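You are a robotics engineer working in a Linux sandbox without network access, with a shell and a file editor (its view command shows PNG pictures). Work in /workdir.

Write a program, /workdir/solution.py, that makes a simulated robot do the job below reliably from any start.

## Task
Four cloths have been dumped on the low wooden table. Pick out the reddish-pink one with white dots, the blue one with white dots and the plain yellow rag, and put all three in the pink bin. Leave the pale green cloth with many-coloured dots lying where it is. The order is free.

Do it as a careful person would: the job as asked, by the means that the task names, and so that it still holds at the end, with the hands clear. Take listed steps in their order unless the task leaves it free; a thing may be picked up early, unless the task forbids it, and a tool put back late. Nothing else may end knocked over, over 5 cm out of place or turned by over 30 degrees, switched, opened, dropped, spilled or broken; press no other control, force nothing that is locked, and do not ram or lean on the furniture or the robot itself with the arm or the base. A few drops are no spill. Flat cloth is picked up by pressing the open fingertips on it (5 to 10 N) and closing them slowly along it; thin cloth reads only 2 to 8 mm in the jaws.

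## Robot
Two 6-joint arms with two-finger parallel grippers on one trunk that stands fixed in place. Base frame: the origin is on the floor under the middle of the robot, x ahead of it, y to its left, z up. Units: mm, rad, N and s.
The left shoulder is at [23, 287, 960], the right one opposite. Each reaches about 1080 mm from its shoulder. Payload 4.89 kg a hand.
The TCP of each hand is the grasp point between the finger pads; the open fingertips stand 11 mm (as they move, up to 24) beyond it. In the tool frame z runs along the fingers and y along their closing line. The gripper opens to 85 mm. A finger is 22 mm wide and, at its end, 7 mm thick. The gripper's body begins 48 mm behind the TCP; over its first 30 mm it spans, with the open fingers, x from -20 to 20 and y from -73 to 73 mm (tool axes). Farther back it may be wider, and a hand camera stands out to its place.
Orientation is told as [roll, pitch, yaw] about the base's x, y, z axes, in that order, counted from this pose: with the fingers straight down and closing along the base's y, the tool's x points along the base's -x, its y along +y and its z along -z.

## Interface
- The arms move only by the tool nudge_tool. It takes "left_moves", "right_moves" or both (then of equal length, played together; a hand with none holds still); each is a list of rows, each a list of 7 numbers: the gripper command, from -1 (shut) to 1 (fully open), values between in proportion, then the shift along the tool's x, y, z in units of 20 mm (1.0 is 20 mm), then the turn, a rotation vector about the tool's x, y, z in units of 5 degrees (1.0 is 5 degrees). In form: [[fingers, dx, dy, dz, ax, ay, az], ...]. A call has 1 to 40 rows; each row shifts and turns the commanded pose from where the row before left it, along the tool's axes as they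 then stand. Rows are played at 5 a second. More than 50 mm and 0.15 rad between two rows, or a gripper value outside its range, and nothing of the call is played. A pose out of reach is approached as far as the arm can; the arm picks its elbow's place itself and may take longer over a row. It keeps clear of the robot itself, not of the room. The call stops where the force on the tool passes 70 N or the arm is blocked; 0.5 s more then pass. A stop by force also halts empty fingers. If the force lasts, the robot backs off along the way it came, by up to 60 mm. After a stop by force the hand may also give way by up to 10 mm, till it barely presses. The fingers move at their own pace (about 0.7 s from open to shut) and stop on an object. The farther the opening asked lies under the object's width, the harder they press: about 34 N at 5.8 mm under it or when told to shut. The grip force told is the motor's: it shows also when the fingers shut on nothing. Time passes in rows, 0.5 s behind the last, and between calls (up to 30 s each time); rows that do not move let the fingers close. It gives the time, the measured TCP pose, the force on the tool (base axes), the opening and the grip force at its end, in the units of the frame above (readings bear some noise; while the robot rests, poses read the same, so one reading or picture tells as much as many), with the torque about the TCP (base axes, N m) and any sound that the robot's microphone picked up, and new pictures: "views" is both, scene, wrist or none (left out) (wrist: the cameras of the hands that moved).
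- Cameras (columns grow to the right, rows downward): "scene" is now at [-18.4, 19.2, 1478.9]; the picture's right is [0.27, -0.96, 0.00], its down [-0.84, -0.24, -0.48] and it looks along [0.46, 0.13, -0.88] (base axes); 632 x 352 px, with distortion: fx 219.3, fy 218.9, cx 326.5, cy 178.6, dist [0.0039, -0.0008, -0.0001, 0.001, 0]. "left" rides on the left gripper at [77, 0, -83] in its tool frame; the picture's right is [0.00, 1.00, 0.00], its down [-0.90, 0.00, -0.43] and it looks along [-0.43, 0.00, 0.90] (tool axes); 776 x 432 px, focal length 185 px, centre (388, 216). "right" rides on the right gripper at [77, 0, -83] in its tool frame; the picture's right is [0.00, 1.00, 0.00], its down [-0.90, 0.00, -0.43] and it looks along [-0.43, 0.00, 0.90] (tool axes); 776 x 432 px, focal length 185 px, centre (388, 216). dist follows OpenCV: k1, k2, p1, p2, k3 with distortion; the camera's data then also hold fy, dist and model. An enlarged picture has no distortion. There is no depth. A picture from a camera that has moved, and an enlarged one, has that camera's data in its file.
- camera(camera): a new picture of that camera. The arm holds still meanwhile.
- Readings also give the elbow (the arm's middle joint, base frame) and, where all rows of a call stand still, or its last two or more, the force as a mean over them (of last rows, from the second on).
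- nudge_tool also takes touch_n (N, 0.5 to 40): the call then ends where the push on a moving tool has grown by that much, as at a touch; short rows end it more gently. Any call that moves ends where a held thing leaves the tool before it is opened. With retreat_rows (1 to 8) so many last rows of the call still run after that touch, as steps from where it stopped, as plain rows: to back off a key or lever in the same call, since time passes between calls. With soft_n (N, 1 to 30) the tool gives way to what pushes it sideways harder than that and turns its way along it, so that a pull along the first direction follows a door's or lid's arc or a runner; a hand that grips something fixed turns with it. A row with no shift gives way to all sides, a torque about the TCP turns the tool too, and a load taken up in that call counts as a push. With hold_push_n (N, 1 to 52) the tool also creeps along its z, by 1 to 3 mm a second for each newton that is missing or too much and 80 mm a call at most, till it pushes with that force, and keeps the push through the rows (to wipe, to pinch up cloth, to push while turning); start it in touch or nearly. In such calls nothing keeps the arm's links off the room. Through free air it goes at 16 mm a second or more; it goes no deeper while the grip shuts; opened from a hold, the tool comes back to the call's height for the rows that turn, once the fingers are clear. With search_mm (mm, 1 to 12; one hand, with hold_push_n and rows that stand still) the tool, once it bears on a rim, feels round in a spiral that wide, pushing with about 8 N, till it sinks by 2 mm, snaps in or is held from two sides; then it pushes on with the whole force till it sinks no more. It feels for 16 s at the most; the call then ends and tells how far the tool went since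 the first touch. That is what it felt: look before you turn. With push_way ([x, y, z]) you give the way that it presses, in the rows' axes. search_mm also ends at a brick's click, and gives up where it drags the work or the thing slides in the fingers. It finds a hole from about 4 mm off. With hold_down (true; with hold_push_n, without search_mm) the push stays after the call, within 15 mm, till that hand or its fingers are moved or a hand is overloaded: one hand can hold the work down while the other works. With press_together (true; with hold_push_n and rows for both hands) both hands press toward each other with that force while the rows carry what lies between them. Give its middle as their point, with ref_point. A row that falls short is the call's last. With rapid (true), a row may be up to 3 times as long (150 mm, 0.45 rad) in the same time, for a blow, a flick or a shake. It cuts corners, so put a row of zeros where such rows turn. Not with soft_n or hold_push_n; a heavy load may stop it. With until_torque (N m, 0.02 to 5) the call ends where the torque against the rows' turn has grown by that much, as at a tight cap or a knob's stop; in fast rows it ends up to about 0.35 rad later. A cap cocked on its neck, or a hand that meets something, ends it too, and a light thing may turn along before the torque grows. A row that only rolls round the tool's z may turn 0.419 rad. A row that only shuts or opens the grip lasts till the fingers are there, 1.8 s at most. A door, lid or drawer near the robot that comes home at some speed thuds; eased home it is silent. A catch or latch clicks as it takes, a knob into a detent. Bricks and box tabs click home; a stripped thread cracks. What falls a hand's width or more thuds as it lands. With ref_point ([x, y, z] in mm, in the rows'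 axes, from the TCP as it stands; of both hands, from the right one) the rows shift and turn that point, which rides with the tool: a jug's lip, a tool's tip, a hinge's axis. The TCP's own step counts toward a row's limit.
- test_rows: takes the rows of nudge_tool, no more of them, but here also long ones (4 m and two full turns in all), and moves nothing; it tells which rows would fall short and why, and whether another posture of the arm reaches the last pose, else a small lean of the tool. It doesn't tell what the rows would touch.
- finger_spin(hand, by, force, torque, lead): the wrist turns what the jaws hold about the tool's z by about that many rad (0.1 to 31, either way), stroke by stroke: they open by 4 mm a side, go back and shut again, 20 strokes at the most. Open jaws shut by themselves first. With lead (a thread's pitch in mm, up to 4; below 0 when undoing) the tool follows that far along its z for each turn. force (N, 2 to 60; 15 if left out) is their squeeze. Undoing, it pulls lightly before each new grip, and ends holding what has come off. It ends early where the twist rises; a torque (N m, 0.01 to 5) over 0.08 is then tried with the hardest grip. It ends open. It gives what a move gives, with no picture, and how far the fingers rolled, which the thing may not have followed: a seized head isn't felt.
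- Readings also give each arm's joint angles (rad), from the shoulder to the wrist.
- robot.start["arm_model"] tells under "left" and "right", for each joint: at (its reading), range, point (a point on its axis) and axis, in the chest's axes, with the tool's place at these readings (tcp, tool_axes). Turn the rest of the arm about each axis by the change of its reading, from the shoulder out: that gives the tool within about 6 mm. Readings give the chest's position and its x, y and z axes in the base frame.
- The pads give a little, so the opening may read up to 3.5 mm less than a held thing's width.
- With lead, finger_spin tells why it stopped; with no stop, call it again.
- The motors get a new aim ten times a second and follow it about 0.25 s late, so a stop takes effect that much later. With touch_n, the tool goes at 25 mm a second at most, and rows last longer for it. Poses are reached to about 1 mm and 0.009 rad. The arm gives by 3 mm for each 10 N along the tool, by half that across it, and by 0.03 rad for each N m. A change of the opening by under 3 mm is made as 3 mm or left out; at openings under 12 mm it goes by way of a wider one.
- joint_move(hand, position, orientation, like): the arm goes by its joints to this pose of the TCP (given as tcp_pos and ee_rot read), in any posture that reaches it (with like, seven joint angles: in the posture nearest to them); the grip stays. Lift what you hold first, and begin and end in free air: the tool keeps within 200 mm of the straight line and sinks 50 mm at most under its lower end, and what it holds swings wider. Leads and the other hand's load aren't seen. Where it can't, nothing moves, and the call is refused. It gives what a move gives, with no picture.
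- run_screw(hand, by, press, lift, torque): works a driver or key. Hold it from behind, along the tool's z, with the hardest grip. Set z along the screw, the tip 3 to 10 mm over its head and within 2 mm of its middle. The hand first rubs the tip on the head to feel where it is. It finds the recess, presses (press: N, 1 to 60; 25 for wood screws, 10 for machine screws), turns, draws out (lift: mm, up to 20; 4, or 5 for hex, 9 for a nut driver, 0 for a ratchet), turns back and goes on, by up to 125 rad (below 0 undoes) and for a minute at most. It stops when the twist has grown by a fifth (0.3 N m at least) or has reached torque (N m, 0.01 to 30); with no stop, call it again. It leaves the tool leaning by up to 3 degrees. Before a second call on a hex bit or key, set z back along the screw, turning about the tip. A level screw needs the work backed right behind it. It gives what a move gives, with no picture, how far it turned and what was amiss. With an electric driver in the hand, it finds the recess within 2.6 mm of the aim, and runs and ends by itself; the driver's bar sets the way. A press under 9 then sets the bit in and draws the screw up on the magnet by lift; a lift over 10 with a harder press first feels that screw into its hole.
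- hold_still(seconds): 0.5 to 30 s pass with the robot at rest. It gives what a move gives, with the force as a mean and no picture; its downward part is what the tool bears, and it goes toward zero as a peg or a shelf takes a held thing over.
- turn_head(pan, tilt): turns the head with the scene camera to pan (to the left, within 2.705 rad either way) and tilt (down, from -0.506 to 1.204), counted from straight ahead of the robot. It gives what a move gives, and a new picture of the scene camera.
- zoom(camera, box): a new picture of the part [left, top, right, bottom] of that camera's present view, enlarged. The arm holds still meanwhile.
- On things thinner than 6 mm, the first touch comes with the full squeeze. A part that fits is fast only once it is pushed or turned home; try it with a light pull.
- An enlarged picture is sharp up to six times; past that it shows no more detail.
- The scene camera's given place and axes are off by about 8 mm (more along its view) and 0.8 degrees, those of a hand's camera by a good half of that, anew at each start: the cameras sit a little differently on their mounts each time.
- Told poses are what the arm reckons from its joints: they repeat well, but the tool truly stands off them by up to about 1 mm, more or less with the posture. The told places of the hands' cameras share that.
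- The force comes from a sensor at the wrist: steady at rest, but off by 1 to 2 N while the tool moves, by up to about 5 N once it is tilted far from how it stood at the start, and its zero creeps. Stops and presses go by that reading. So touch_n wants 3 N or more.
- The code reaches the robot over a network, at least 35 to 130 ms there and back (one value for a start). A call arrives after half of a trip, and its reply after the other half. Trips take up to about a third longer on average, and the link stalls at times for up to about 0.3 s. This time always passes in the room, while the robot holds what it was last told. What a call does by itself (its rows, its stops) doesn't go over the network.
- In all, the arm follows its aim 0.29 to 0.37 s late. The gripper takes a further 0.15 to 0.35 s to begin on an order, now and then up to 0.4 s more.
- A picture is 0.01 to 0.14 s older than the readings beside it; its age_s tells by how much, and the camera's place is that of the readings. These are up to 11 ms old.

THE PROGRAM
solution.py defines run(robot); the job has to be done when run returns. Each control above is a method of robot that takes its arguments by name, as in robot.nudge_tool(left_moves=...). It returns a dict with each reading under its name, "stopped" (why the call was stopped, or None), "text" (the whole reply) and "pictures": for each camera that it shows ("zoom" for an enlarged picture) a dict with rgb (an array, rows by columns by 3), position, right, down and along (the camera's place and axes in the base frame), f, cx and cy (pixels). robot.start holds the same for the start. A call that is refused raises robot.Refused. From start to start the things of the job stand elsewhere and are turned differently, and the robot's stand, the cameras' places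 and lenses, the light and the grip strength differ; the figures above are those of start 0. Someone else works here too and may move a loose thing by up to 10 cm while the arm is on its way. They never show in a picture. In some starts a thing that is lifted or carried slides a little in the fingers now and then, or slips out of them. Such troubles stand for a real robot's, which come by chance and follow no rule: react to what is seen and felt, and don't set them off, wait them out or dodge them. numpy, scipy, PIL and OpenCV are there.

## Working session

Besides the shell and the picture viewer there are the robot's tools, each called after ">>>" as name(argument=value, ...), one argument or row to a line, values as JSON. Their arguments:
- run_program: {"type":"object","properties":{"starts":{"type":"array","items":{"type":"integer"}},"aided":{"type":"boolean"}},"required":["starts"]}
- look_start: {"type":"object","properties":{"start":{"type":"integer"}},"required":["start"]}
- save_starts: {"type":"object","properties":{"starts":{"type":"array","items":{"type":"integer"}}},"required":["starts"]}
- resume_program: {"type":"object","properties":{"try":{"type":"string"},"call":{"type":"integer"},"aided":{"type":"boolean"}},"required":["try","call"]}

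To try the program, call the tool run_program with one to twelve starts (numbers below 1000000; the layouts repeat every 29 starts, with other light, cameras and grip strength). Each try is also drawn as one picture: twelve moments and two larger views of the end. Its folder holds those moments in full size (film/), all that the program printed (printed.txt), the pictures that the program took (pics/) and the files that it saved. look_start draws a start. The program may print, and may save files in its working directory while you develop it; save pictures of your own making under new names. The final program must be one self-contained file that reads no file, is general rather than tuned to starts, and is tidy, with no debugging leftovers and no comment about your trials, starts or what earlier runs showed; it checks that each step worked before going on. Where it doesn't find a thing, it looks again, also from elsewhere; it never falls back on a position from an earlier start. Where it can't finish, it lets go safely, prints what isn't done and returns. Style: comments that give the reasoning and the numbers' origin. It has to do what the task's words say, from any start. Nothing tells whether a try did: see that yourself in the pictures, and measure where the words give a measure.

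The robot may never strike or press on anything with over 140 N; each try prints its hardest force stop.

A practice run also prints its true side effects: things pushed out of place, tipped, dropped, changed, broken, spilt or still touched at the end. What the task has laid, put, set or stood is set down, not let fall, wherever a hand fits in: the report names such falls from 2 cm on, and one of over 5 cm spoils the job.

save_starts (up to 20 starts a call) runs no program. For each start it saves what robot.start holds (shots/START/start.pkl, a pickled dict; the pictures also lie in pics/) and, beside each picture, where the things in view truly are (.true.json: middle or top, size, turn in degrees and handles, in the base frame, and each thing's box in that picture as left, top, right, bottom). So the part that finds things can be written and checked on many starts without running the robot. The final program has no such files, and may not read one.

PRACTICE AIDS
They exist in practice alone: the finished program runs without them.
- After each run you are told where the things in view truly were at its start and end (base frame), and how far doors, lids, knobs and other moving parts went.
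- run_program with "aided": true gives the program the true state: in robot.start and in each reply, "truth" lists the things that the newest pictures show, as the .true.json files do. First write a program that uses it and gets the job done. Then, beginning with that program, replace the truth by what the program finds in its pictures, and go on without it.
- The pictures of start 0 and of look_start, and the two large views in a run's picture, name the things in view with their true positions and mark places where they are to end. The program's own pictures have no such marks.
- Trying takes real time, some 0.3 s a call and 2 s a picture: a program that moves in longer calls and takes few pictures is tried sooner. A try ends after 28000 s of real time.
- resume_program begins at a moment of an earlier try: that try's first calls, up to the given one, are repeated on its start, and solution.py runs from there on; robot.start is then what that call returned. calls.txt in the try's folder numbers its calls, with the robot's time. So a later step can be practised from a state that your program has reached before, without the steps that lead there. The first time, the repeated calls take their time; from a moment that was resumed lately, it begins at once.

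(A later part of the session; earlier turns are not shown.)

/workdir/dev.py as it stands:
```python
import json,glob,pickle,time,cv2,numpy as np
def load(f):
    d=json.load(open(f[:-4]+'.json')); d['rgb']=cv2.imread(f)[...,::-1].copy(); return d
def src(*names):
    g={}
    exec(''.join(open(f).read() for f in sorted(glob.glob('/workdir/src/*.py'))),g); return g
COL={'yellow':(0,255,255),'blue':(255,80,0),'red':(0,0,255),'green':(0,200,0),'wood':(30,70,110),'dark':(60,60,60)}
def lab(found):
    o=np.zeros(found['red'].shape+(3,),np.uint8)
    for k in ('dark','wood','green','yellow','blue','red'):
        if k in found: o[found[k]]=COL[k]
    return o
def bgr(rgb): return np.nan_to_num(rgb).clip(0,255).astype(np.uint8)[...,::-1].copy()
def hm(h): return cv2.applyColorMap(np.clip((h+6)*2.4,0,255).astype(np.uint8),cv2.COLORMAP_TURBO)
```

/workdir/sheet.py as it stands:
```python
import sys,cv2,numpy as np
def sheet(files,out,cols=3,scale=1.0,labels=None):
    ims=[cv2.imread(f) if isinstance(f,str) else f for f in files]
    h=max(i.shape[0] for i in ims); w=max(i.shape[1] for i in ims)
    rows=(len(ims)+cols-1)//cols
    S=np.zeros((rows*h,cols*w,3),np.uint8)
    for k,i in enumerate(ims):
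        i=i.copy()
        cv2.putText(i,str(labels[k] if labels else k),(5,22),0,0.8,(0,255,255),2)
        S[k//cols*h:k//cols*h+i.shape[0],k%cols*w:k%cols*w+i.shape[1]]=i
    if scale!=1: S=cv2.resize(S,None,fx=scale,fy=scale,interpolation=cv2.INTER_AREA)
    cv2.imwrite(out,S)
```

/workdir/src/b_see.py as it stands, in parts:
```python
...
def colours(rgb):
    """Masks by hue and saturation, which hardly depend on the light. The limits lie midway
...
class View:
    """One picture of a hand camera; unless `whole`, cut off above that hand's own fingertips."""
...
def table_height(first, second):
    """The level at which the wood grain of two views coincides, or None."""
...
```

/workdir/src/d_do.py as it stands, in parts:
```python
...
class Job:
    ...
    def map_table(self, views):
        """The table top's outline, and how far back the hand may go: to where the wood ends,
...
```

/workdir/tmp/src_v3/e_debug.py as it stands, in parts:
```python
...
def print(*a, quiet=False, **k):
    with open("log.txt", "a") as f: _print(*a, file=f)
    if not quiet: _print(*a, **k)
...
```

>>> run_program(
  starts=[20,21,22,23,24,25,26,27,28,1041],
)

```text
start 20: the program ran to its end; ended at 183 s after 143 calls; force stops 0; side effects: none; picture: runs/014_start20/film.png
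truly, at the start (base frame, mm): cotton square middle [670.0, 450.0, 458.0], its own corners [[679.0, 342.0, 456.0], [684.0, 347.0, 458.0], [680.0, 349.0, 459.0], [675.0, 349.0, 462.0]], 27% lying open; keep bin middle [593.0, -91.0, 505.0], turned -180.0 degrees; cotton square middle [774.0, 410.0, 471.0], its own corners [[673.0, 511.0, 461.0], [674.0, 314.0, 456.0], [867.0, 391.0, 456.0], [842.0, 515.0, 456.0]], 42% lying open; cleaning rag middle [719.0, 452.0, 491.0], its own corners [[644.0, 526.0, 468.0], [668.0, 391.0, 460.0], [783.0, 390.0, 491.0], [783.0, 532.0, 457.0]], 46% lying open
truly, at the end (base frame, mm): cotton square middle [578.0, -119.0, 489.0], its own corners [[533.0, -17.0, 459.0], [590.0, -70.0, 514.0], [591.0, -63.0, 523.0], [593.0, -63.0, 536.0]], 21% lying open; keep bin middle [593.0, -91.0, 505.0], turned -180.0 degrees; cotton square middle [610.0, -69.0, 480.0], its own corners [[663.0, -121.0, 459.0], [559.0, -98.0, 472.0], [596.0, -175.0, 459.0], [620.0, -134.0, 462.0]], 21% lying open; framed picture middle [1031.0, 485.0, 872.0], turned -90.0 degrees; painting cloth middle [718.0, 526.0, 456.0], its own corners [[831.0, 638.0, 456.0], [613.0, 641.0, 456.0], [609.0, 421.0, 457.0], [827.0, 418.0, 456.0]], 100% lying open
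Done: the three cloths are in the bin.

start 21: the program ran to its end; ended at 164 s after 146 calls; force stops 0; side effects: none; picture: runs/014_start21/film.png
truly, at the start (base frame, mm): cotton square middle [620.0, 350.0, 458.0], its own corners [[629.0, 242.0, 456.0], [634.0, 247.0, 458.0], [630.0, 249.0, 459.0], [625.0, 249.0, 462.0]], 27% lying open; keep bin middle [638.0, -17.0, 505.0], turned -105.0 degrees; cotton square middle [724.0, 310.0, 471.0], its own corners [[624.0, 410.0, 461.0], [624.0, 214.0, 456.0], [817.0, 290.0, 456.0], [792.0, 415.0, 456.0]], 42% lying open; cleaning rag middle [669.0, 352.0, 491.0], its own corners [[594.0, 426.0, 468.0], [618.0, 290.0, 460.0], [733.0, 290.0, 491.0], [733.0, 432.0, 457.0]], 46% lying open; framed picture middle [981.0, 385.0, 872.0], turned -90.0 degrees; painting cloth middle [668.0, 428.0, 458.0], its own corners [[783.0, 538.0, 456.0], [565.0, 543.0, 456.0], [558.0, 324.0, 462.0], [775.0, 318.0, 456.0]], 100% lying open
truly, at the end (base frame, mm): cotton square middle [663.0, -52.0, 489.0], its own corners [[565.0, -69.0, 463.0], [709.0, -52.0, 461.0], [670.0, -34.0, 497.0], [637.0, 21.0, 528.0]], 21% lying open; keep bin middle [638.0, -17.0, 505.0], turned -105.0 degrees; cotton square middle [627.0, 0.0, 483.0], its own corners [[603.0, 66.0, 462.0], [629.0, -60.0, 462.0], [691.0, -41.0, 460.0], [689.0, -8.0, 485.0]], 20% lying open; cleaning rag middle [652.0, -9.0, 465.0], its own corners [[640.0, 9.0, 459.0], [560.0, 2.0, 459.0], [635.0, -94.0, 459.0], [725.0, 51.0, 462.0]], 40% lying open; framed picture middle [981.0, 385.0, 872.0], turned -90.0 degrees; painting cloth middle [671.0, 432.0, 458.0], its own corners [[781.0, 536.0, 456.0], [563.0, 540.0, 456.0], [625.0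, 442.0, 457.0], [773.0, 316.0, 458.0]], 87% lying open
Done: the three cloths are in the bin.

start 22: the program ran to its end; ended at 180 s after 146 calls; force stops 0; side effects: none; picture: runs/014_start22/film.png
truly, at the start (base frame, mm): cotton square middle [670.0, 400.0, 458.0], its own corners [[679.0, 292.0, 456.0], [684.0, 297.0, 458.0], [680.0, 299.0, 459.0], [675.0, 299.0, 462.0]], 27% lying open; keep bin middle [765.0, -58.0, 505.0], turned -133.0 degrees; cotton square middle [774.0, 360.0, 471.0], its own corners [[673.0, 461.0, 461.0], [674.0, 264.0, 456.0], [867.0, 341.0, 456.0], [842.0, 465.0, 456.0]], 42% lying open; cleaning rag middle [719.0, 402.0, 491.0], its own corners [[644.0, 476.0, 468.0], [668.0, 341.0, 460.0], [783.0, 340.0, 491.0], [783.0, 482.0, 457.0]], 46% lying open
truly, at the end (base frame, mm): cotton square middle [794.0, -82.0, 489.0], its own corners [[683.0, -61.0, 488.0], [799.0, -111.0, 464.0], [784.0, -57.0, 494.0], [733.0, -53.0, 521.0]], 20% lying open; keep bin middle [765.0, -58.0, 505.0], turned -133.0 degrees; cotton square middle [745.0, -48.0, 479.0], its own corners [[743.0, -40.0, 482.0], [709.0, -92.0, 459.0], [739.0, -166.0, 459.0], [851.0, -44.0, 459.0]], 26% lying open; cleaning rag middle [744.0, -45.0, 466.0], its own corners [[696.0, -52.0, 459.0], [718.0, -105.0, 459.0], [804.0, -106.0, 459.0], [767.0, -2.0, 459.0]], 29% lying open; framed picture middle [1031.0, 435.0, 872.0], turned -90.0 degrees; painting cloth middle [719.0, 475.0, 456.0], its own corners [[831.0, 588.0, 456.0], [613.0, 589.0, 456.0], [611.0, 369.0, 457.0], [828.0, 368.0, 456.0]], 100% lying open
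Done: the three cloths are in the bin.

start 23: the program ran to its end; ended at 166 s after 143 calls; force stops 0; side effects: none; picture: runs/014_start23/film.png
truly, at the start (base frame, mm): cotton square middle [670.0, 400.0, 458.0], its own corners [[679.0, 292.0, 456.0], [684.0, 297.0, 458.0], [680.0, 299.0, 459.0], [675.0, 299.0, 462.0]], 27% lying open; keep bin middle [818.0, -70.0, 505.0], turned 102.0 degrees; cotton square middle [774.0, 360.0, 471.0], its own corners [[673.0, 461.0, 461.0], [674.0, 264.0, 456.0], [867.0, 341.0, 456.0], [842.0, 465.0, 456.0]], 42% lying open; cleaning rag middle [719.0, 402.0, 491.0], its own corners [[644.0, 476.0, 468.0], [668.0, 341.0, 460.0], [783.0, 340.0, 491.0], [783.0, 482.0, 457.0]], 46% lying open; framed picture middle [1031.0, 435.0, 872.0], turned -90.0 degrees
truly, at the end (base frame, mm): cotton square middle [806.0, -89.0, 497.0], its own corners [[862.0, -159.0, 459.0], [838.0, -83.0, 505.0], [839.0, -83.0, 510.0], [827.0, -82.0, 514.0]], 19% lying open; keep bin middle [818.0, -70.0, 505.0], turned 102.0 degrees; cotton square middle [798.0, -67.0, 479.0], its own corners [[858.0, -76.0, 460.0], [803.0, -172.0, 459.0], [909.0, -79.0, 459.0], [840.0, -1.0, 463.0]], 21% lying open; framed picture middle [1031.0, 435.0, 872.0], turned -90.0 degrees; painting cloth middle [718.0, 470.0, 456.0], its own corners [[830.0, 583.0, 456.0], [612.0, 584.0, 456.0], [610.0, 364.0, 457.0], [828.0, 363.0, 456.0]], 100% lying open
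Done: the three cloths are in the bin.

start 24: the program ran to its end; ended at 179 s after 146 calls; force stops 0; side effects: none; picture: runs/014_start24/film.png
truly, at the start (base frame, mm): cotton square middle [720.0, 400.0, 458.0], its own corners [[729.0, 292.0, 456.0], [734.0, 297.0, 458.0], [730.0, 299.0, 459.0], [725.0, 299.0, 462.0]], 27% lying open; keep bin middle [824.0, -53.0, 505.0], turned -106.0 degrees; cotton square middle [824.0, 360.0, 471.0], its own corners [[723.0, 461.0, 461.0], [724.0, 264.0, 456.0], [917.0, 341.0, 456.0], [892.0, 465.0, 456.0]], 42% lying open; cleaning rag middle [769.0, 402.0, 491.0], its own corners [[694.0, 476.0, 468.0], [718.0, 341.0, 460.0], [833.0, 340.0, 491.0], [833.0, 482.0, 457.0]], 46% lying open
truly, at the end (base frame, mm): cotton square middle [845.0, -53.0, 496.0], its own corners [[775.0, -109.0, 463.0], [877.0, -77.0, 484.0], [804.0, -46.0, 493.0], [802.0, -44.0, 527.0]], 26% lying open; keep bin middle [824.0, -53.0, 505.0], turned -106.0 degrees; cotton square middle [812.0, -56.0, 478.0], its own corners [[805.0, -43.0, 463.0], [771.0, -103.0, 459.0], [901.0, -60.0, 460.0], [874.0, -48.0, 460.0]], 23% lying open; cleaning rag middle [810.0, -39.0, 466.0], its own corners [[772.0, -93.0, 459.0], [776.0, -67.0, 460.0], [857.0, -107.0, 459.0], [827.0, 39.0, 462.0]], 34% lying open; framed picture middle [1081.0, 435.0, 872.0], turned -90.0 degrees; painting cloth middle [767.0, 475.0, 456.0], its own corners [[881.0, 587.0, 456.0], [663.0, 590.0, 456.0], [658.0, 371.0, 458.0], [875.0, 367.0, 456.0]], 100% lying open
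Done: the three cloths are in the bin.

start 25: the program ran to its end; ended at 159 s after 143 calls; force stops 0; side effects: none; picture: runs/014_start25/film.png
truly, at the start (base frame, mm): cotton square middle [620.0, 400.0, 458.0], its own corners [[629.0, 292.0, 456.0], [634.0, 297.0, 458.0], [630.0, 299.0, 459.0], [625.0, 299.0, 462.0]], 27% lying open; keep bin middle [601.0, 37.0, 505.0], turned -9.0 degrees; cotton square middle [724.0, 360.0, 471.0], its own corners [[624.0, 460.0, 461.0], [624.0, 264.0, 456.0], [817.0, 340.0, 456.0], [792.0, 465.0, 456.0]], 42% lying open; cleaning rag middle [669.0, 402.0, 491.0], its own corners [[594.0, 476.0, 468.0], [618.0, 340.0, 460.0], [733.0, 340.0, 491.0], [733.0, 482.0, 457.0]], 46% lying open; painting cloth middle [668.0, 478.0, 458.0], its own corners [[783.0, 588.0, 456.0], [565.0, 593.0, 456.0], [558.0, 374.0, 462.0], [775.0, 368.0, 456.0]], 100% lying open
truly, at the end (base frame, mm): cotton square middle [616.0, 58.0, 491.0], its own corners [[628.0, -61.0, 476.0], [624.0, 15.0, 507.0], [601.0, 14.0, 518.0], [593.0, 14.0, 531.0]], 23% lying open; keep bin middle [601.0, 37.0, 505.0], turned -9.0 degrees; cotton square middle [600.0, 14.0, 481.0], its own corners [[581.0, 9.0, 466.0], [657.0, 40.0, 459.0], [635.0, 125.0, 459.0], [572.0, 82.0, 462.0]], 20% lying open; cleaning rag middle [582.0, 14.0, 467.0], its own corners [[619.0, -26.0, 459.0], [648.0, -3.0, 459.0], [660.0, 73.0, 461.0], [558.0, 28.0, 461.0]], 32% lying open; framed picture middle [981.0, 435.0, 872.0], turned -90.0 degrees; painting cloth middle [667.0, 471.0, 456.0], its own corners [[778.0, 586.0, 456.0], [560.0, 584.0, 456.0], [560.0, 364.0, 457.0], [778.0, 365.0, 456.0]], 100% lying open
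Done: the three cloths are in the bin.

start 26: the program ran to its end; ended at 12 s after 9 calls; force stops 0; side effects: none; picture: runs/014_start26/film.png
truly, at the start (base frame, mm): cotton square middle [720.0, 450.0, 458.0], its own corners [[729.0, 342.0, 456.0], [734.0, 347.0, 458.0], [730.0, 349.0, 459.0], [725.0, 349.0, 462.0]], 27% lying open; keep bin middle [847.0, 179.0, 505.0], turned -166.0 degrees; cotton square middle [824.0, 410.0, 471.0], its own corners [[723.0, 510.0, 461.0], [724.0, 314.0, 456.0], [910.0, 392.0, 456.0], [892.0, 515.0, 456.0]], 41% lying open; cleaning rag middle [769.0, 452.0, 490.0], its own corners [[693.0, 525.0, 466.0], [721.0, 389.0, 460.0], [834.0, 390.0, 491.0], [832.0, 530.0, 457.0]], 45% lying open
truly, at the end (base frame, mm): cotton square middle [720.0, 450.0, 458.0], its own corners [[729.0, 342.0, 456.0], [734.0, 347.0, 458.0], [730.0, 349.0, 459.0], [725.0, 349.0, 462.0]], 27% lying open; keep bin middle [847.0, 179.0, 505.0], turned -166.0 degrees; cotton square middle [824.0, 410.0, 471.0], its own corners [[723.0, 510.0, 461.0], [724.0, 314.0, 456.0], [910.0, 392.0, 456.0], [892.0, 515.0, 456.0]], 41% lying open; cleaning rag middle [769.0, 452.0, 490.0], its own corners [[693.0, 525.0, 466.0], [721.0, 389.0, 460.0], [834.0, 390.0, 491.0], [832.0, 530.0, 457.0]], 45% lying open; painting cloth middle [768.0, 528.0, 458.0], its own corners [[883.0, 638.0, 456.0], [665.0, 643.0, 456.0], [658.0, 424.0, 462.0], [875.0, 418.0, 456.0]], 100% lying open
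Stopped: the green cloth is not to be seen.
Not done: the yellow cloth was not seen in the bin; the blue cloth was not seen in the bin; the red cloth was not seen in the bin.

start 27: the program ran to its end; ended at 169 s after 143 calls; force stops 0; side effects: none; picture: runs/014_start27/film.png
truly, at the start (base frame, mm): cotton square middle [670.0, 400.0, 458.0], its own corners [[679.0, 292.0, 456.0], [684.0, 297.0, 458.0], [680.0, 299.0, 459.0], [675.0, 299.0, 462.0]], 27% lying open; keep bin middle [682.0, -44.0, 505.0], turned 138.0 degrees; cotton square middle [774.0, 360.0, 471.0], its own corners [[674.0, 460.0, 461.0], [674.0, 264.0, 456.0], [867.0, 340.0, 456.0], [842.0, 465.0, 456.0]], 42% lying open; cleaning rag middle [719.0, 402.0, 491.0], its own corners [[644.0, 476.0, 468.0], [668.0, 340.0, 460.0], [783.0, 340.0, 491.0], [783.0, 482.0, 457.0]], 46% lying open; painting cloth middle [718.0, 478.0, 458.0], its own corners [[833.0, 588.0, 456.0], [615.0, 593.0, 456.0], [608.0, 374.0, 462.0], [825.0, 368.0, 456.0]], 100% lying open
truly, at the end (base frame, mm): cotton square middle [699.0, -13.0, 491.0], its own corners [[695.0, -125.0, 509.0], [673.0, -57.0, 508.0], [682.0, -69.0, 510.0], [676.0, -70.0, 525.0]], 21% lying open; keep bin middle [682.0, -44.0, 505.0], turned 138.0 degrees; cotton square middle [675.0, -34.0, 477.0], its own corners [[695.0, -31.0, 481.0], [736.0, -85.0, 459.0], [764.0, -11.0, 459.0], [688.0, 52.0, 459.0]], 22% lying open; cleaning rag middle [662.0, -55.0, 467.0], its own corners [[660.0, -101.0, 459.0], [713.0, -81.0, 459.0], [742.0, -34.0, 459.0], [617.0, -19.0, 459.0]], 29% lying open; framed picture middle [1031.0, 435.0, 872.0], turned -90.0 degrees; painting cloth middle [719.0, 473.0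, 456.0], its own corners [[829.0, 588.0, 456.0], [611.0, 585.0, 456.0], [613.0, 365.0, 457.0], [831.0, 368.0, 456.0]], 100% lying open
Done: the three cloths are in the bin.

start 28: the program ran to its end; ended at 164 s after 143 calls; force stops 0; side effects: none; picture: runs/014_start28/film.png
truly, at the start (base frame, mm): cotton square middle [720.0, 400.0, 458.0], its own corners [[729.0, 292.0, 456.0], [734.0, 297.0, 458.0], [730.0, 299.0, 459.0], [725.0, 299.0, 462.0]], 27% lying open; keep bin middle [720.0, 57.0, 505.0], turned -162.0 degrees; cotton square middle [824.0, 360.0, 471.0], its own corners [[724.0, 460.0, 461.0], [724.0, 264.0, 456.0], [917.0, 340.0, 456.0], [892.0, 465.0, 456.0]], 42% lying open; cleaning rag middle [769.0, 402.0, 491.0], its own corners [[694.0, 476.0, 468.0], [718.0, 340.0, 460.0], [833.0, 340.0, 491.0], [833.0, 482.0, 457.0]], 46% lying open; painting cloth middle [768.0, 478.0, 458.0], its own corners [[883.0, 588.0, 456.0], [665.0, 593.0, 456.0], [658.0, 374.0, 462.0], [875.0, 368.0, 456.0]], 100% lying open
truly, at the end (base frame, mm): cotton square middle [700.0, 92.0, 493.0], its own corners [[637.0, 8.0, 459.0], [710.0, 32.0, 511.0], [712.0, 33.0, 515.0], [710.0, 36.0, 523.0]], 21% lying open; keep bin middle [720.0, 57.0, 505.0], turned -162.0 degrees; cotton square middle [731.0, 45.0, 479.0], its own corners [[740.0, 60.0, 468.0], [669.0, 65.0, 459.0], [700.0, -26.0, 459.0], [761.0, 17.0, 459.0]], 20% lying open; framed picture middle [1081.0, 435.0, 872.0], turned -90.0 degrees; painting cloth middle [768.0, 472.0, 456.0], its own corners [[881.0, 585.0, 456.0], [663.0, 587.0, 456.0], [660.0, 367.0, 457.0], [878.0, 365.0, 456.0]], 100% lying open
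Done: the three cloths are in the bin.

start 1041: the program ran to its end; ended at 168 s after 140 calls; force stops 0; side effects: none; picture: runs/014_start1041/film.png
truly, at the start (base frame, mm): cotton square middle [720.0, 450.0, 458.0], its own corners [[729.0, 342.0, 456.0], [734.0, 347.0, 458.0], [730.0, 349.0, 459.0], [725.0, 349.0, 462.0]], 27% lying open; keep bin middle [847.0, 179.0, 505.0], turned -166.0 degrees; cotton square middle [824.0, 410.0, 471.0], its own corners [[723.0, 510.0, 461.0], [724.0, 314.0, 456.0], [910.0, 392.0, 456.0], [892.0, 515.0, 456.0]], 41% lying open; cleaning rag middle [769.0, 452.0, 490.0], its own corners [[693.0, 525.0, 466.0], [721.0, 389.0, 460.0], [834.0, 390.0, 491.0], [832.0, 530.0, 457.0]], 45% lying open; painting cloth middle [768.0, 528.0, 458.0], its own corners [[883.0, 638.0, 456.0], [665.0, 643.0, 456.0], [658.0, 424.0, 462.0], [875.0, 418.0, 456.0]], 100% lying open
truly, at the end (base frame, mm): cotton square middle [831.0, 216.0, 496.0], its own corners [[766.0, 124.0, 459.0], [830.0, 148.0, 513.0], [847.0, 148.0, 518.0], [842.0, 149.0, 520.0]], 23% lying open; keep bin middle [847.0, 179.0, 505.0], turned -166.0 degrees; cotton square middle [834.0, 192.0, 479.0], its own corners [[774.0, 148.0, 459.0], [811.0, 138.0, 461.0], [861.0, 167.0, 481.0], [910.0, 184.0, 463.0]], 20% lying open; cleaning rag middle [853.0, 166.0, 466.0], its own corners [[866.0, 184.0, 459.0], [767.0, 229.0, 459.0], [788.0, 142.0, 459.0], [921.0, 144.0, 461.0]], 40% lying open; framed picture middle [1081.0, 485.0, 872.0], turned -90.0 degrees; painting cloth middle [769.0, 525.0, 456.0], its own corners [[882.0, 637.0, 456.0], [664.0, 639.0, 456.0], [661.0, 419.0, 457.0], [879.0, 417.0, 456.0]], 100% lying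 open
Done: the three cloths are in the bin.
```

```bash
cd /workdir && cp solution.py tmp/final_v1.py; cat runs/014_start26/calls.txt; python3 - <<'E'
import glob
from sheet import sheet
f=sorted(glob.glob('runs/014_start26/pics/*.png'))
sheet(f,'v/a.jpg',3,0.66,[x.split('/')[-1][:-4] for x in f])
E
```

```text
1 3.1 s nudge_tool
2 4.2 s nudge_tool
3 4.3 s camera
4 5.8 s nudge_tool
5 5.9 s camera
6 8.5 s nudge_tool
7 8.6 s camera
8 12.0 s nudge_tool
9 12.1 s camera
```

View /workdir/v/a.jpg

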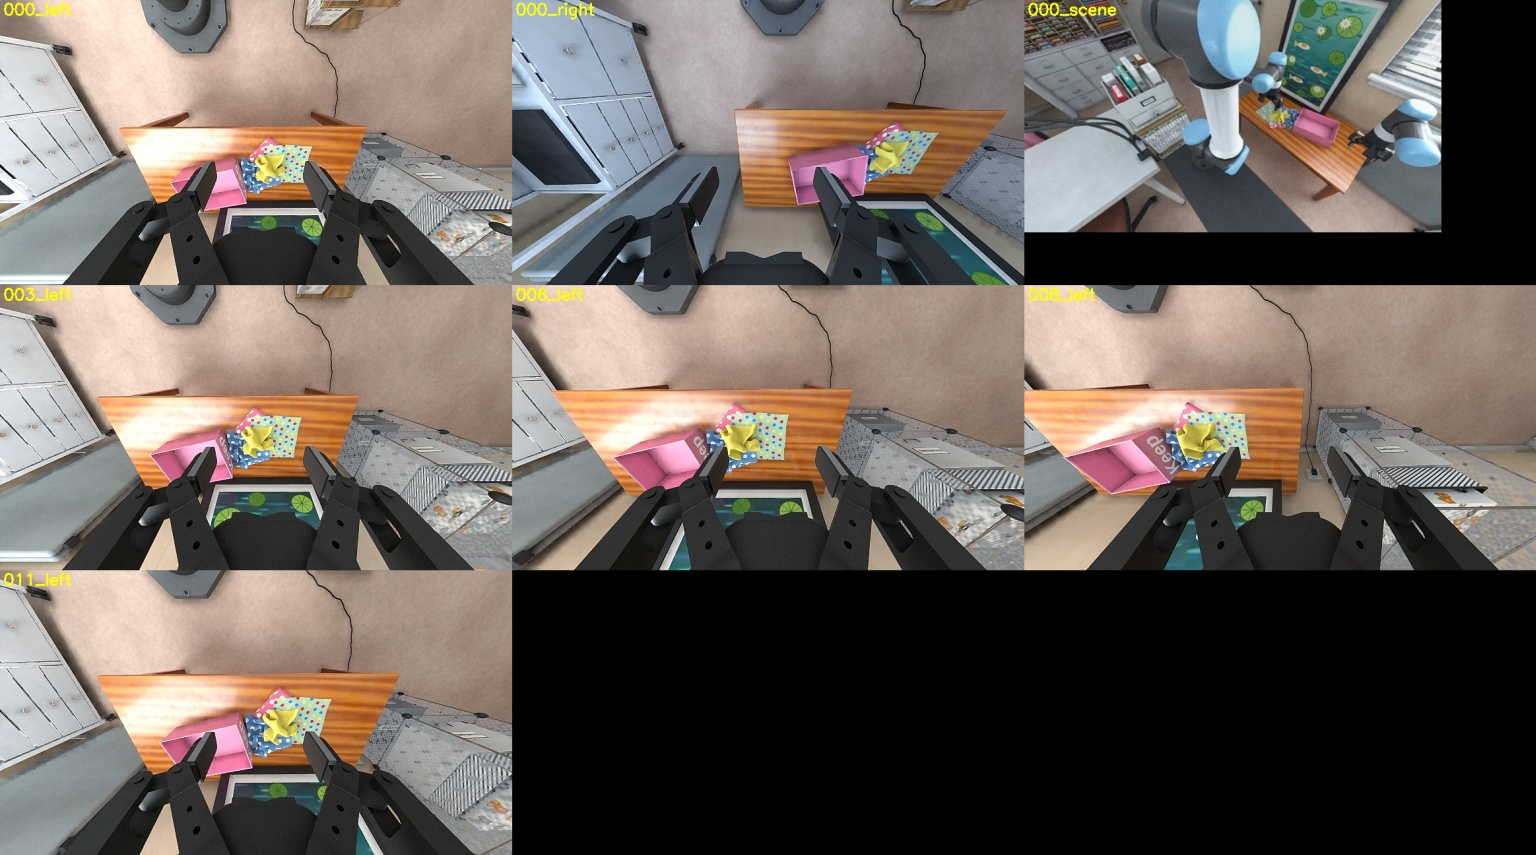

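View /workdir/runs/014_start21/film.png

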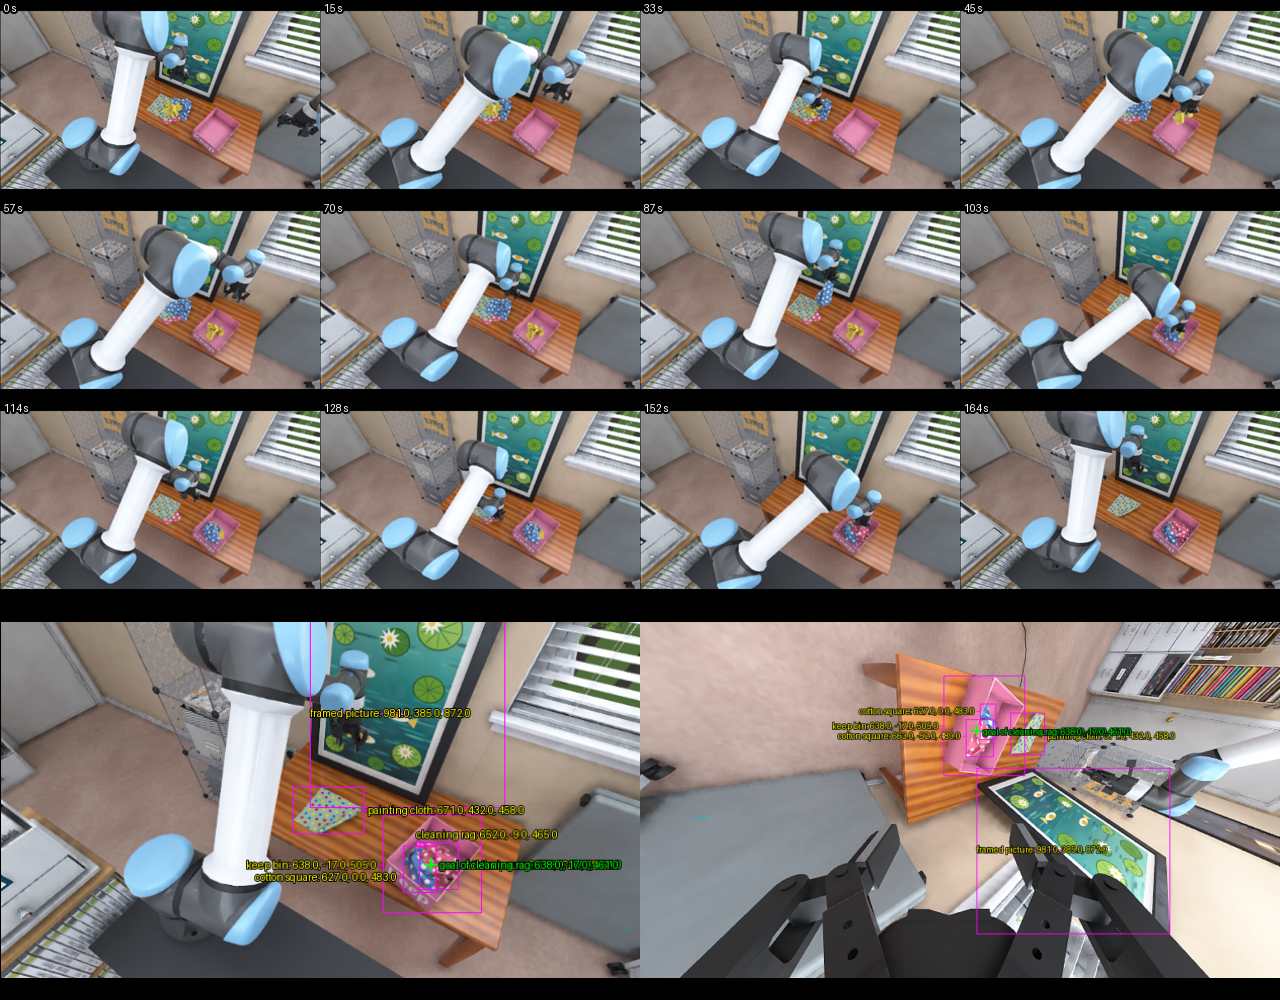

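```bash
cd /workdir && cat > t12.py <<'E'
from dev import *
from sheet import sheet
import sys
G=src(); globals().update(G)
r='/workdir/runs/014_start26'
L=[load(f) for f in sorted(glob.glob(r+'/pics/*left.png'))]
st=pickle.load(open(f'/workdir/shots/1/start.pkl','rb'))
class Rb: start=st
j=Job(Rb); V=[View(p) for p in L]
print([np.round(v.position) for v in V])
j.table=table_height(V[0],V[1]); j.map_table(V[:2]); print(j.table,j.back,j.grid.origin,j.grid.size)
ims=[]
for v in V[:4]:
    o=np.zeros(v.rgb.shape,np.uint8)
    for k,c in dict(wood=(30,70,110),green=(0,200,0),yellow=(0,255,255),blue=(255,80,0),pink=(200,0,255),white=(255,255,255),dark=(60,60,60)).items(): o[v.colours[k]]=c
    ims+= [bgr(v.rgb),o]
sheet(ims,'v/a.jpg',2,1.0)
E
python3 t12.py
```

```text
[array([404., 393., 951.]), array([474., 453., 951.]), array([507., 572., 897.]), array([507., 783., 898.]), array([506., 360., 896.])]
446.0 658.760009765625 [278.76000977  66.86584473] (369, 505)
```

View /workdir/v/a.jpg

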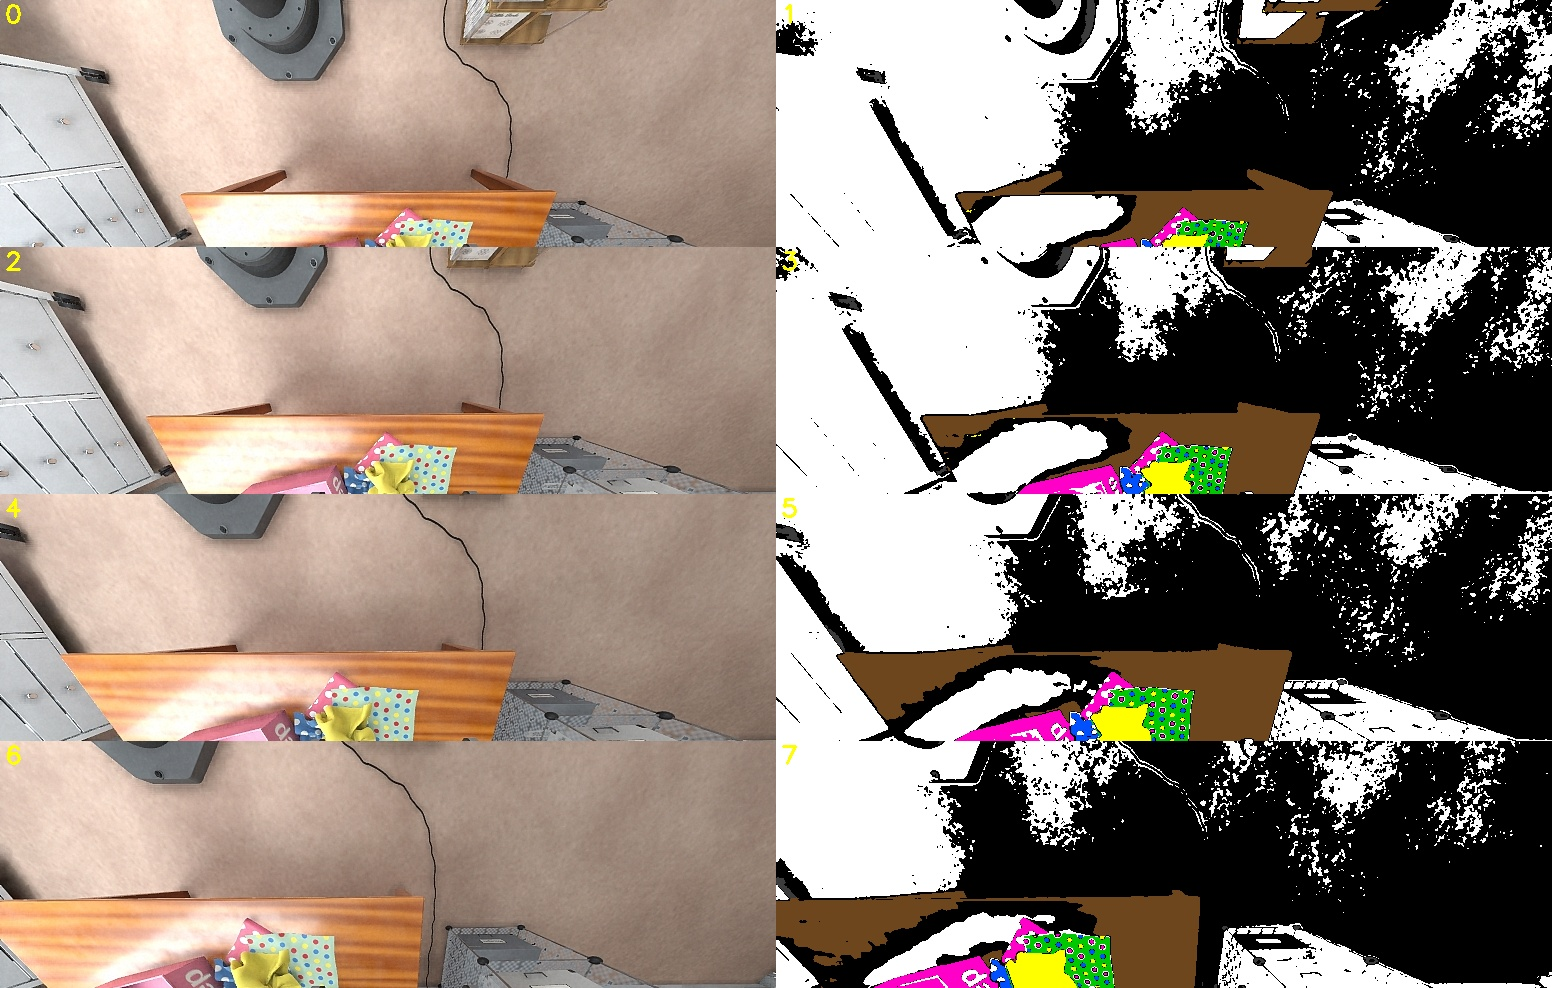

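>>> save_starts(
  starts=[100,101,102,103,104,105,106,107,108,109,110,111,112,113,114,115,116,117,118,119],
)

```text
shots/100: start.pkl, pics/000_scene.true.json, pics/000_right.true.json, pics/000_left.true.json
shots/101: start.pkl, pics/000_scene.true.json, pics/000_right.true.json, pics/000_left.true.json
shots/102: start.pkl, pics/000_scene.true.json, pics/000_right.true.json, pics/000_left.true.json
shots/103: start.pkl, pics/000_scene.true.json, pics/000_right.true.json, pics/000_left.true.json
shots/104: start.pkl, pics/000_scene.true.json, pics/000_right.true.json, pics/000_left.true.json
shots/105: start.pkl, pics/000_scene.true.json, pics/000_right.true.json, pics/000_left.true.json
shots/106: start.pkl, pics/000_scene.true.json, pics/000_right.true.json, pics/000_left.true.json
shots/107: start.pkl, pics/000_scene.true.json, pics/000_right.true.json, pics/000_left.true.json
shots/108: start.pkl, pics/000_scene.true.json, pics/000_right.true.json, pics/000_left.true.json
shots/109: start.pkl, pics/000_scene.true.json, pics/000_right.true.json, pics/000_left.true.json
shots/110: start.pkl, pics/000_scene.true.json, pics/000_right.true.json, pics/000_left.true.json
shots/111: start.pkl, pics/000_scene.true.json, pics/000_right.true.json, pics/000_left.true.json
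shots/112: start.pkl, pics/000_scene.true.json, pics/000_right.true.json, pics/000_left.true.json
shots/113: start.pkl, pics/000_scene.true.json, pics/000_right.true.json, pics/000_left.true.json
shots/114: start.pkl, pics/000_scene.true.json, pics/000_right.true.json, pics/000_left.true.json
shots/115: start.pkl, pics/000_scene.true.json, pics/000_right.true.json, pics/000_left.true.json
shots/116: start.pkl, pics/000_scene.true.json, pics/000_right.true.json, pics/000_left.true.json
shots/117: start.pkl, pics/000_scene.true.json, pics/000_right.true.json, pics/000_left.true.json
shots/118: start.pkl, pics/000_scene.true.json, pics/000_right.true.json, pics/000_left.true.json
shots/119: start.pkl, pics/000_scene.true.json, pics/000_right.true.json, pics/000_left.true.json
```

```bash
cd /workdir && ls shots | tr '\n' ' '; python3 - <<'E'
import glob,json,cv2,numpy as np
from sheet import sheet
ims=[];lab=[]
for s in (21,22,24,25):
    fs=sorted(glob.glob(f'runs/014_start{s}/pics/*left.png'))
    P=[json.load(open(f[:-4]+'.json'))['position'] for f in fs]
    low=[i for i,p in enumerate(P) if p[2]<600]; i=low[-1]
    for k in range(i-1,i+4):
        im=cv2.imread(fs[k])[60:380,200:576]; ims.append(im); lab.append(f'{s} {int(P[k][2])}')
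sheet(ims,'v/a.jpg',5,0.85,lab)
E
```

```text
0 1 10 100 101 102 103 104 105 106 107 108 109 11 110 111 112 113 114 115 116 117 118 119 12 13 14 15 16 17 18 19 2 3 4 5 6 7 8 9 
```

View /workdir/v/a.jpg

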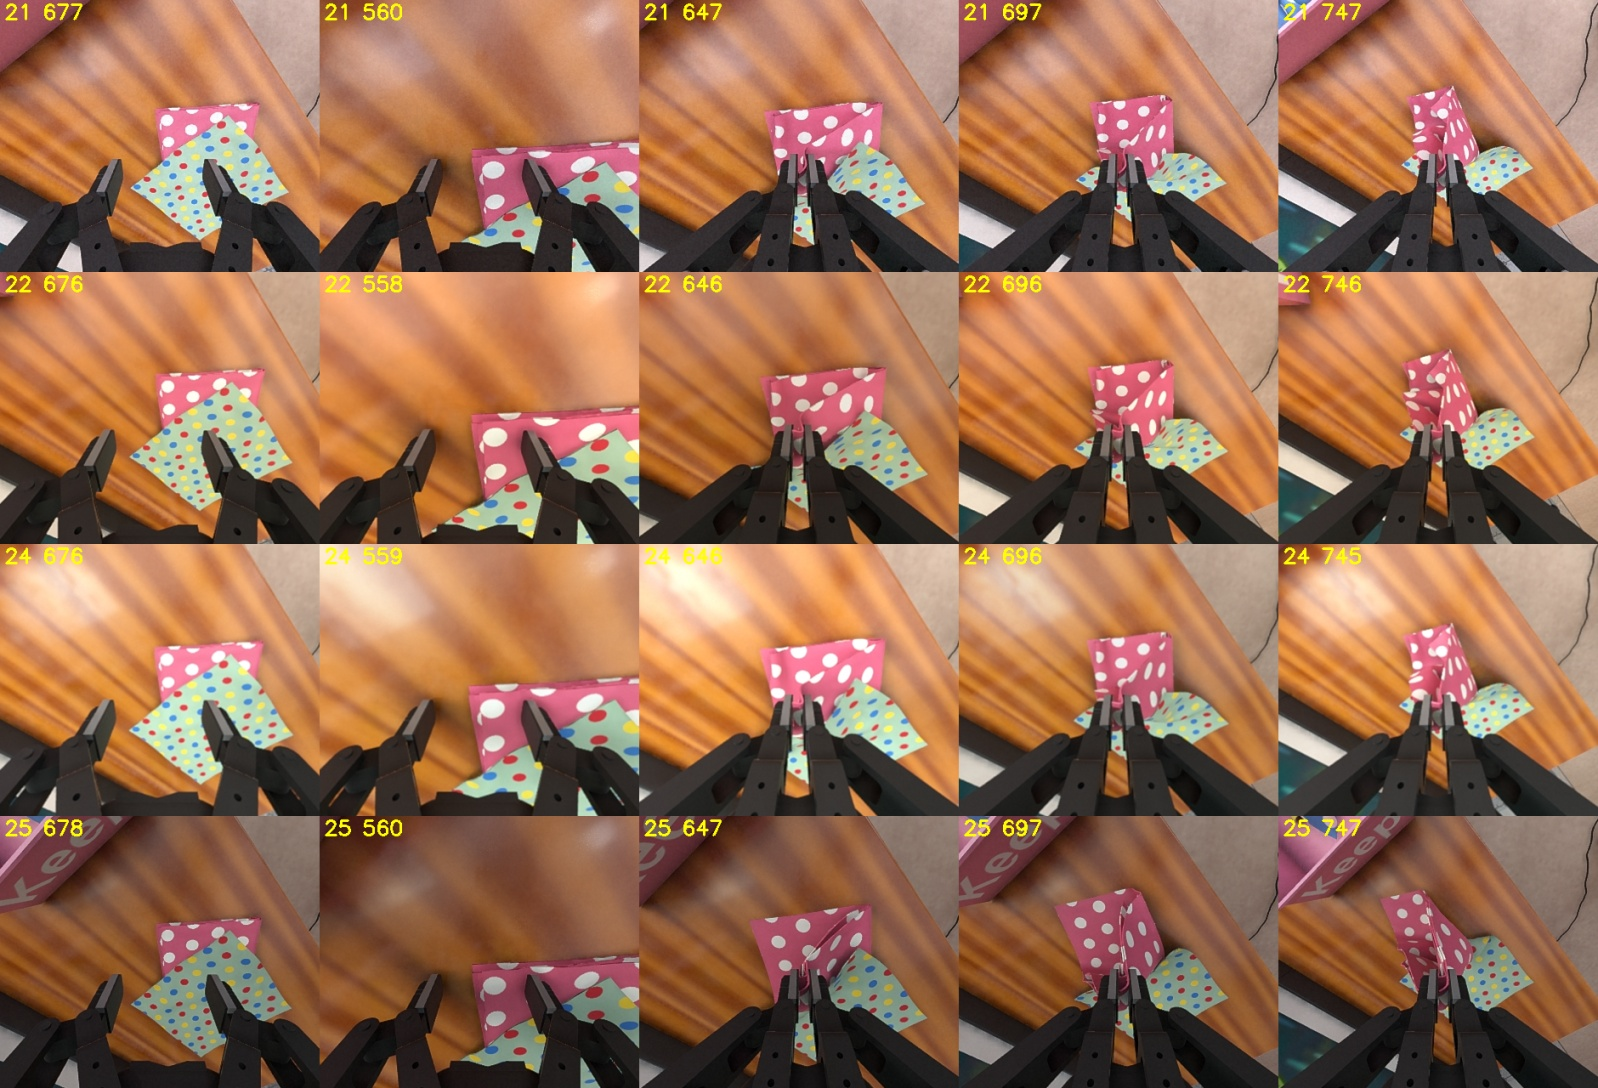

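>>> save_starts(
  starts=[120,121,122,123,124,125,126,127,128,129,130,131,132,133,134,135,136,137,138,139],
)

```text
shots/120: start.pkl, pics/000_scene.true.json, pics/000_right.true.json, pics/000_left.true.json
shots/121: start.pkl, pics/000_scene.true.json, pics/000_right.true.json, pics/000_left.true.json
shots/122: start.pkl, pics/000_scene.true.json, pics/000_right.true.json, pics/000_left.true.json
shots/123: start.pkl, pics/000_scene.true.json, pics/000_right.true.json, pics/000_left.true.json
shots/124: start.pkl, pics/000_scene.true.json, pics/000_right.true.json, pics/000_left.true.json
shots/125: start.pkl, pics/000_scene.true.json, pics/000_right.true.json, pics/000_left.true.json
shots/126: start.pkl, pics/000_scene.true.json, pics/000_right.true.json, pics/000_left.true.json
shots/127: start.pkl, pics/000_scene.true.json, pics/000_right.true.json, pics/000_left.true.json
shots/128: start.pkl, pics/000_scene.true.json, pics/000_right.true.json, pics/000_left.true.json
shots/129: start.pkl, pics/000_scene.true.json, pics/000_right.true.json, pics/000_left.true.json
shots/130: start.pkl, pics/000_scene.true.json, pics/000_right.true.json, pics/000_left.true.json
shots/131: start.pkl, pics/000_scene.true.json, pics/000_right.true.json, pics/000_left.true.json
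shots/132: start.pkl, pics/000_scene.true.json, pics/000_right.true.json, pics/000_left.true.json
shots/133: start.pkl, pics/000_scene.true.json, pics/000_right.true.json, pics/000_left.true.json
shots/134: start.pkl, pics/000_scene.true.json, pics/000_right.true.json, pics/000_left.true.json
shots/135: start.pkl, pics/000_scene.true.json, pics/000_right.true.json, pics/000_left.true.json
shots/136: start.pkl, pics/000_scene.true.json, pics/000_right.true.json, pics/000_left.true.json
shots/137: start.pkl, pics/000_scene.true.json, pics/000_right.true.json, pics/000_left.true.json
shots/138: start.pkl, pics/000_scene.true.json, pics/000_right.true.json, pics/000_left.true.json
shots/139: start.pkl, pics/000_scene.true.json, pics/000_right.true.json, pics/000_left.true.json
```

>>> save_starts(
  starts=[140,141,142,143,144,145,146,147,148,149,150,151,152,153,154,155,156,157,158,159],
)

```text
shots/140: start.pkl, pics/000_scene.true.json, pics/000_right.true.json, pics/000_left.true.json
shots/141: start.pkl, pics/000_scene.true.json, pics/000_right.true.json, pics/000_left.true.json
shots/142: start.pkl, pics/000_scene.true.json, pics/000_right.true.json, pics/000_left.true.json
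shots/143: start.pkl, pics/000_scene.true.json, pics/000_right.true.json, pics/000_left.true.json
shots/144: start.pkl, pics/000_scene.true.json, pics/000_right.true.json, pics/000_left.true.json
shots/145: start.pkl, pics/000_scene.true.json, pics/000_right.true.json, pics/000_left.true.json
shots/146: start.pkl, pics/000_scene.true.json, pics/000_right.true.json, pics/000_left.true.json
shots/147: start.pkl, pics/000_scene.true.json, pics/000_right.true.json, pics/000_left.true.json
shots/148: start.pkl, pics/000_scene.true.json, pics/000_right.true.json, pics/000_left.true.json
shots/149: start.pkl, pics/000_scene.true.json, pics/000_right.true.json, pics/000_left.true.json
shots/150: start.pkl, pics/000_scene.true.json, pics/000_right.true.json, pics/000_left.true.json
shots/151: start.pkl, pics/000_scene.true.json, pics/000_right.true.json, pics/000_left.true.json
shots/152: start.pkl, pics/000_scene.true.json, pics/000_right.true.json, pics/000_left.true.json
shots/153: start.pkl, pics/000_scene.true.json, pics/000_right.true.json, pics/000_left.true.json
shots/154: start.pkl, pics/000_scene.true.json, pics/000_right.true.json, pics/000_left.true.json
shots/155: start.pkl, pics/000_scene.true.json, pics/000_right.true.json, pics/000_left.true.json
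shots/156: start.pkl, pics/000_scene.true.json, pics/000_right.true.json, pics/000_left.true.json
shots/157: start.pkl, pics/000_scene.true.json, pics/000_right.true.json, pics/000_left.true.json
shots/158: start.pkl, pics/000_scene.true.json, pics/000_right.true.json, pics/000_left.true.json
shots/159: start.pkl, pics/000_scene.true.json, pics/000_right.true.json, pics/000_left.true.json
```

>>> save_starts(
  starts=[160,161,162,163,164,165,166,167,168,169,170,171,172,173,174,175,176,177,178,26],
)

```text
shots/160: start.pkl, pics/000_scene.true.json, pics/000_right.true.json, pics/000_left.true.json
shots/161: start.pkl, pics/000_scene.true.json, pics/000_right.true.json, pics/000_left.true.json
shots/162: start.pkl, pics/000_scene.true.json, pics/000_right.true.json, pics/000_left.true.json
shots/163: start.pkl, pics/000_scene.true.json, pics/000_right.true.json, pics/000_left.true.json
shots/164: start.pkl, pics/000_scene.true.json, pics/000_right.true.json, pics/000_left.true.json
shots/165: start.pkl, pics/000_scene.true.json, pics/000_right.true.json, pics/000_left.true.json
shots/166: start.pkl, pics/000_scene.true.json, pics/000_right.true.json, pics/000_left.true.json
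shots/167: start.pkl, pics/000_scene.true.json, pics/000_right.true.json, pics/000_left.true.json
shots/168: start.pkl, pics/000_scene.true.json, pics/000_right.true.json, pics/000_left.true.json
shots/169: start.pkl, pics/000_scene.true.json, pics/000_right.true.json, pics/000_left.true.json
shots/170: start.pkl, pics/000_scene.true.json, pics/000_right.true.json, pics/000_left.true.json
shots/171: start.pkl, pics/000_scene.true.json, pics/000_right.true.json, pics/000_left.true.json
shots/172: start.pkl, pics/000_scene.true.json, pics/000_right.true.json, pics/000_left.true.json
shots/173: start.pkl, pics/000_scene.true.json, pics/000_right.true.json, pics/000_left.true.json
shots/174: start.pkl, pics/000_scene.true.json, pics/000_right.true.json, pics/000_left.true.json
shots/175: start.pkl, pics/000_scene.true.json, pics/000_right.true.json, pics/000_left.true.json
shots/176: start.pkl, pics/000_scene.true.json, pics/000_right.true.json, pics/000_left.true.json
shots/177: start.pkl, pics/000_scene.true.json, pics/000_right.true.json, pics/000_left.true.json
shots/178: start.pkl, pics/000_scene.true.json, pics/000_right.true.json, pics/000_left.true.json
shots/26: start.pkl, pics/000_scene.true.json, pics/000_right.true.json, pics/000_left.true.json
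```

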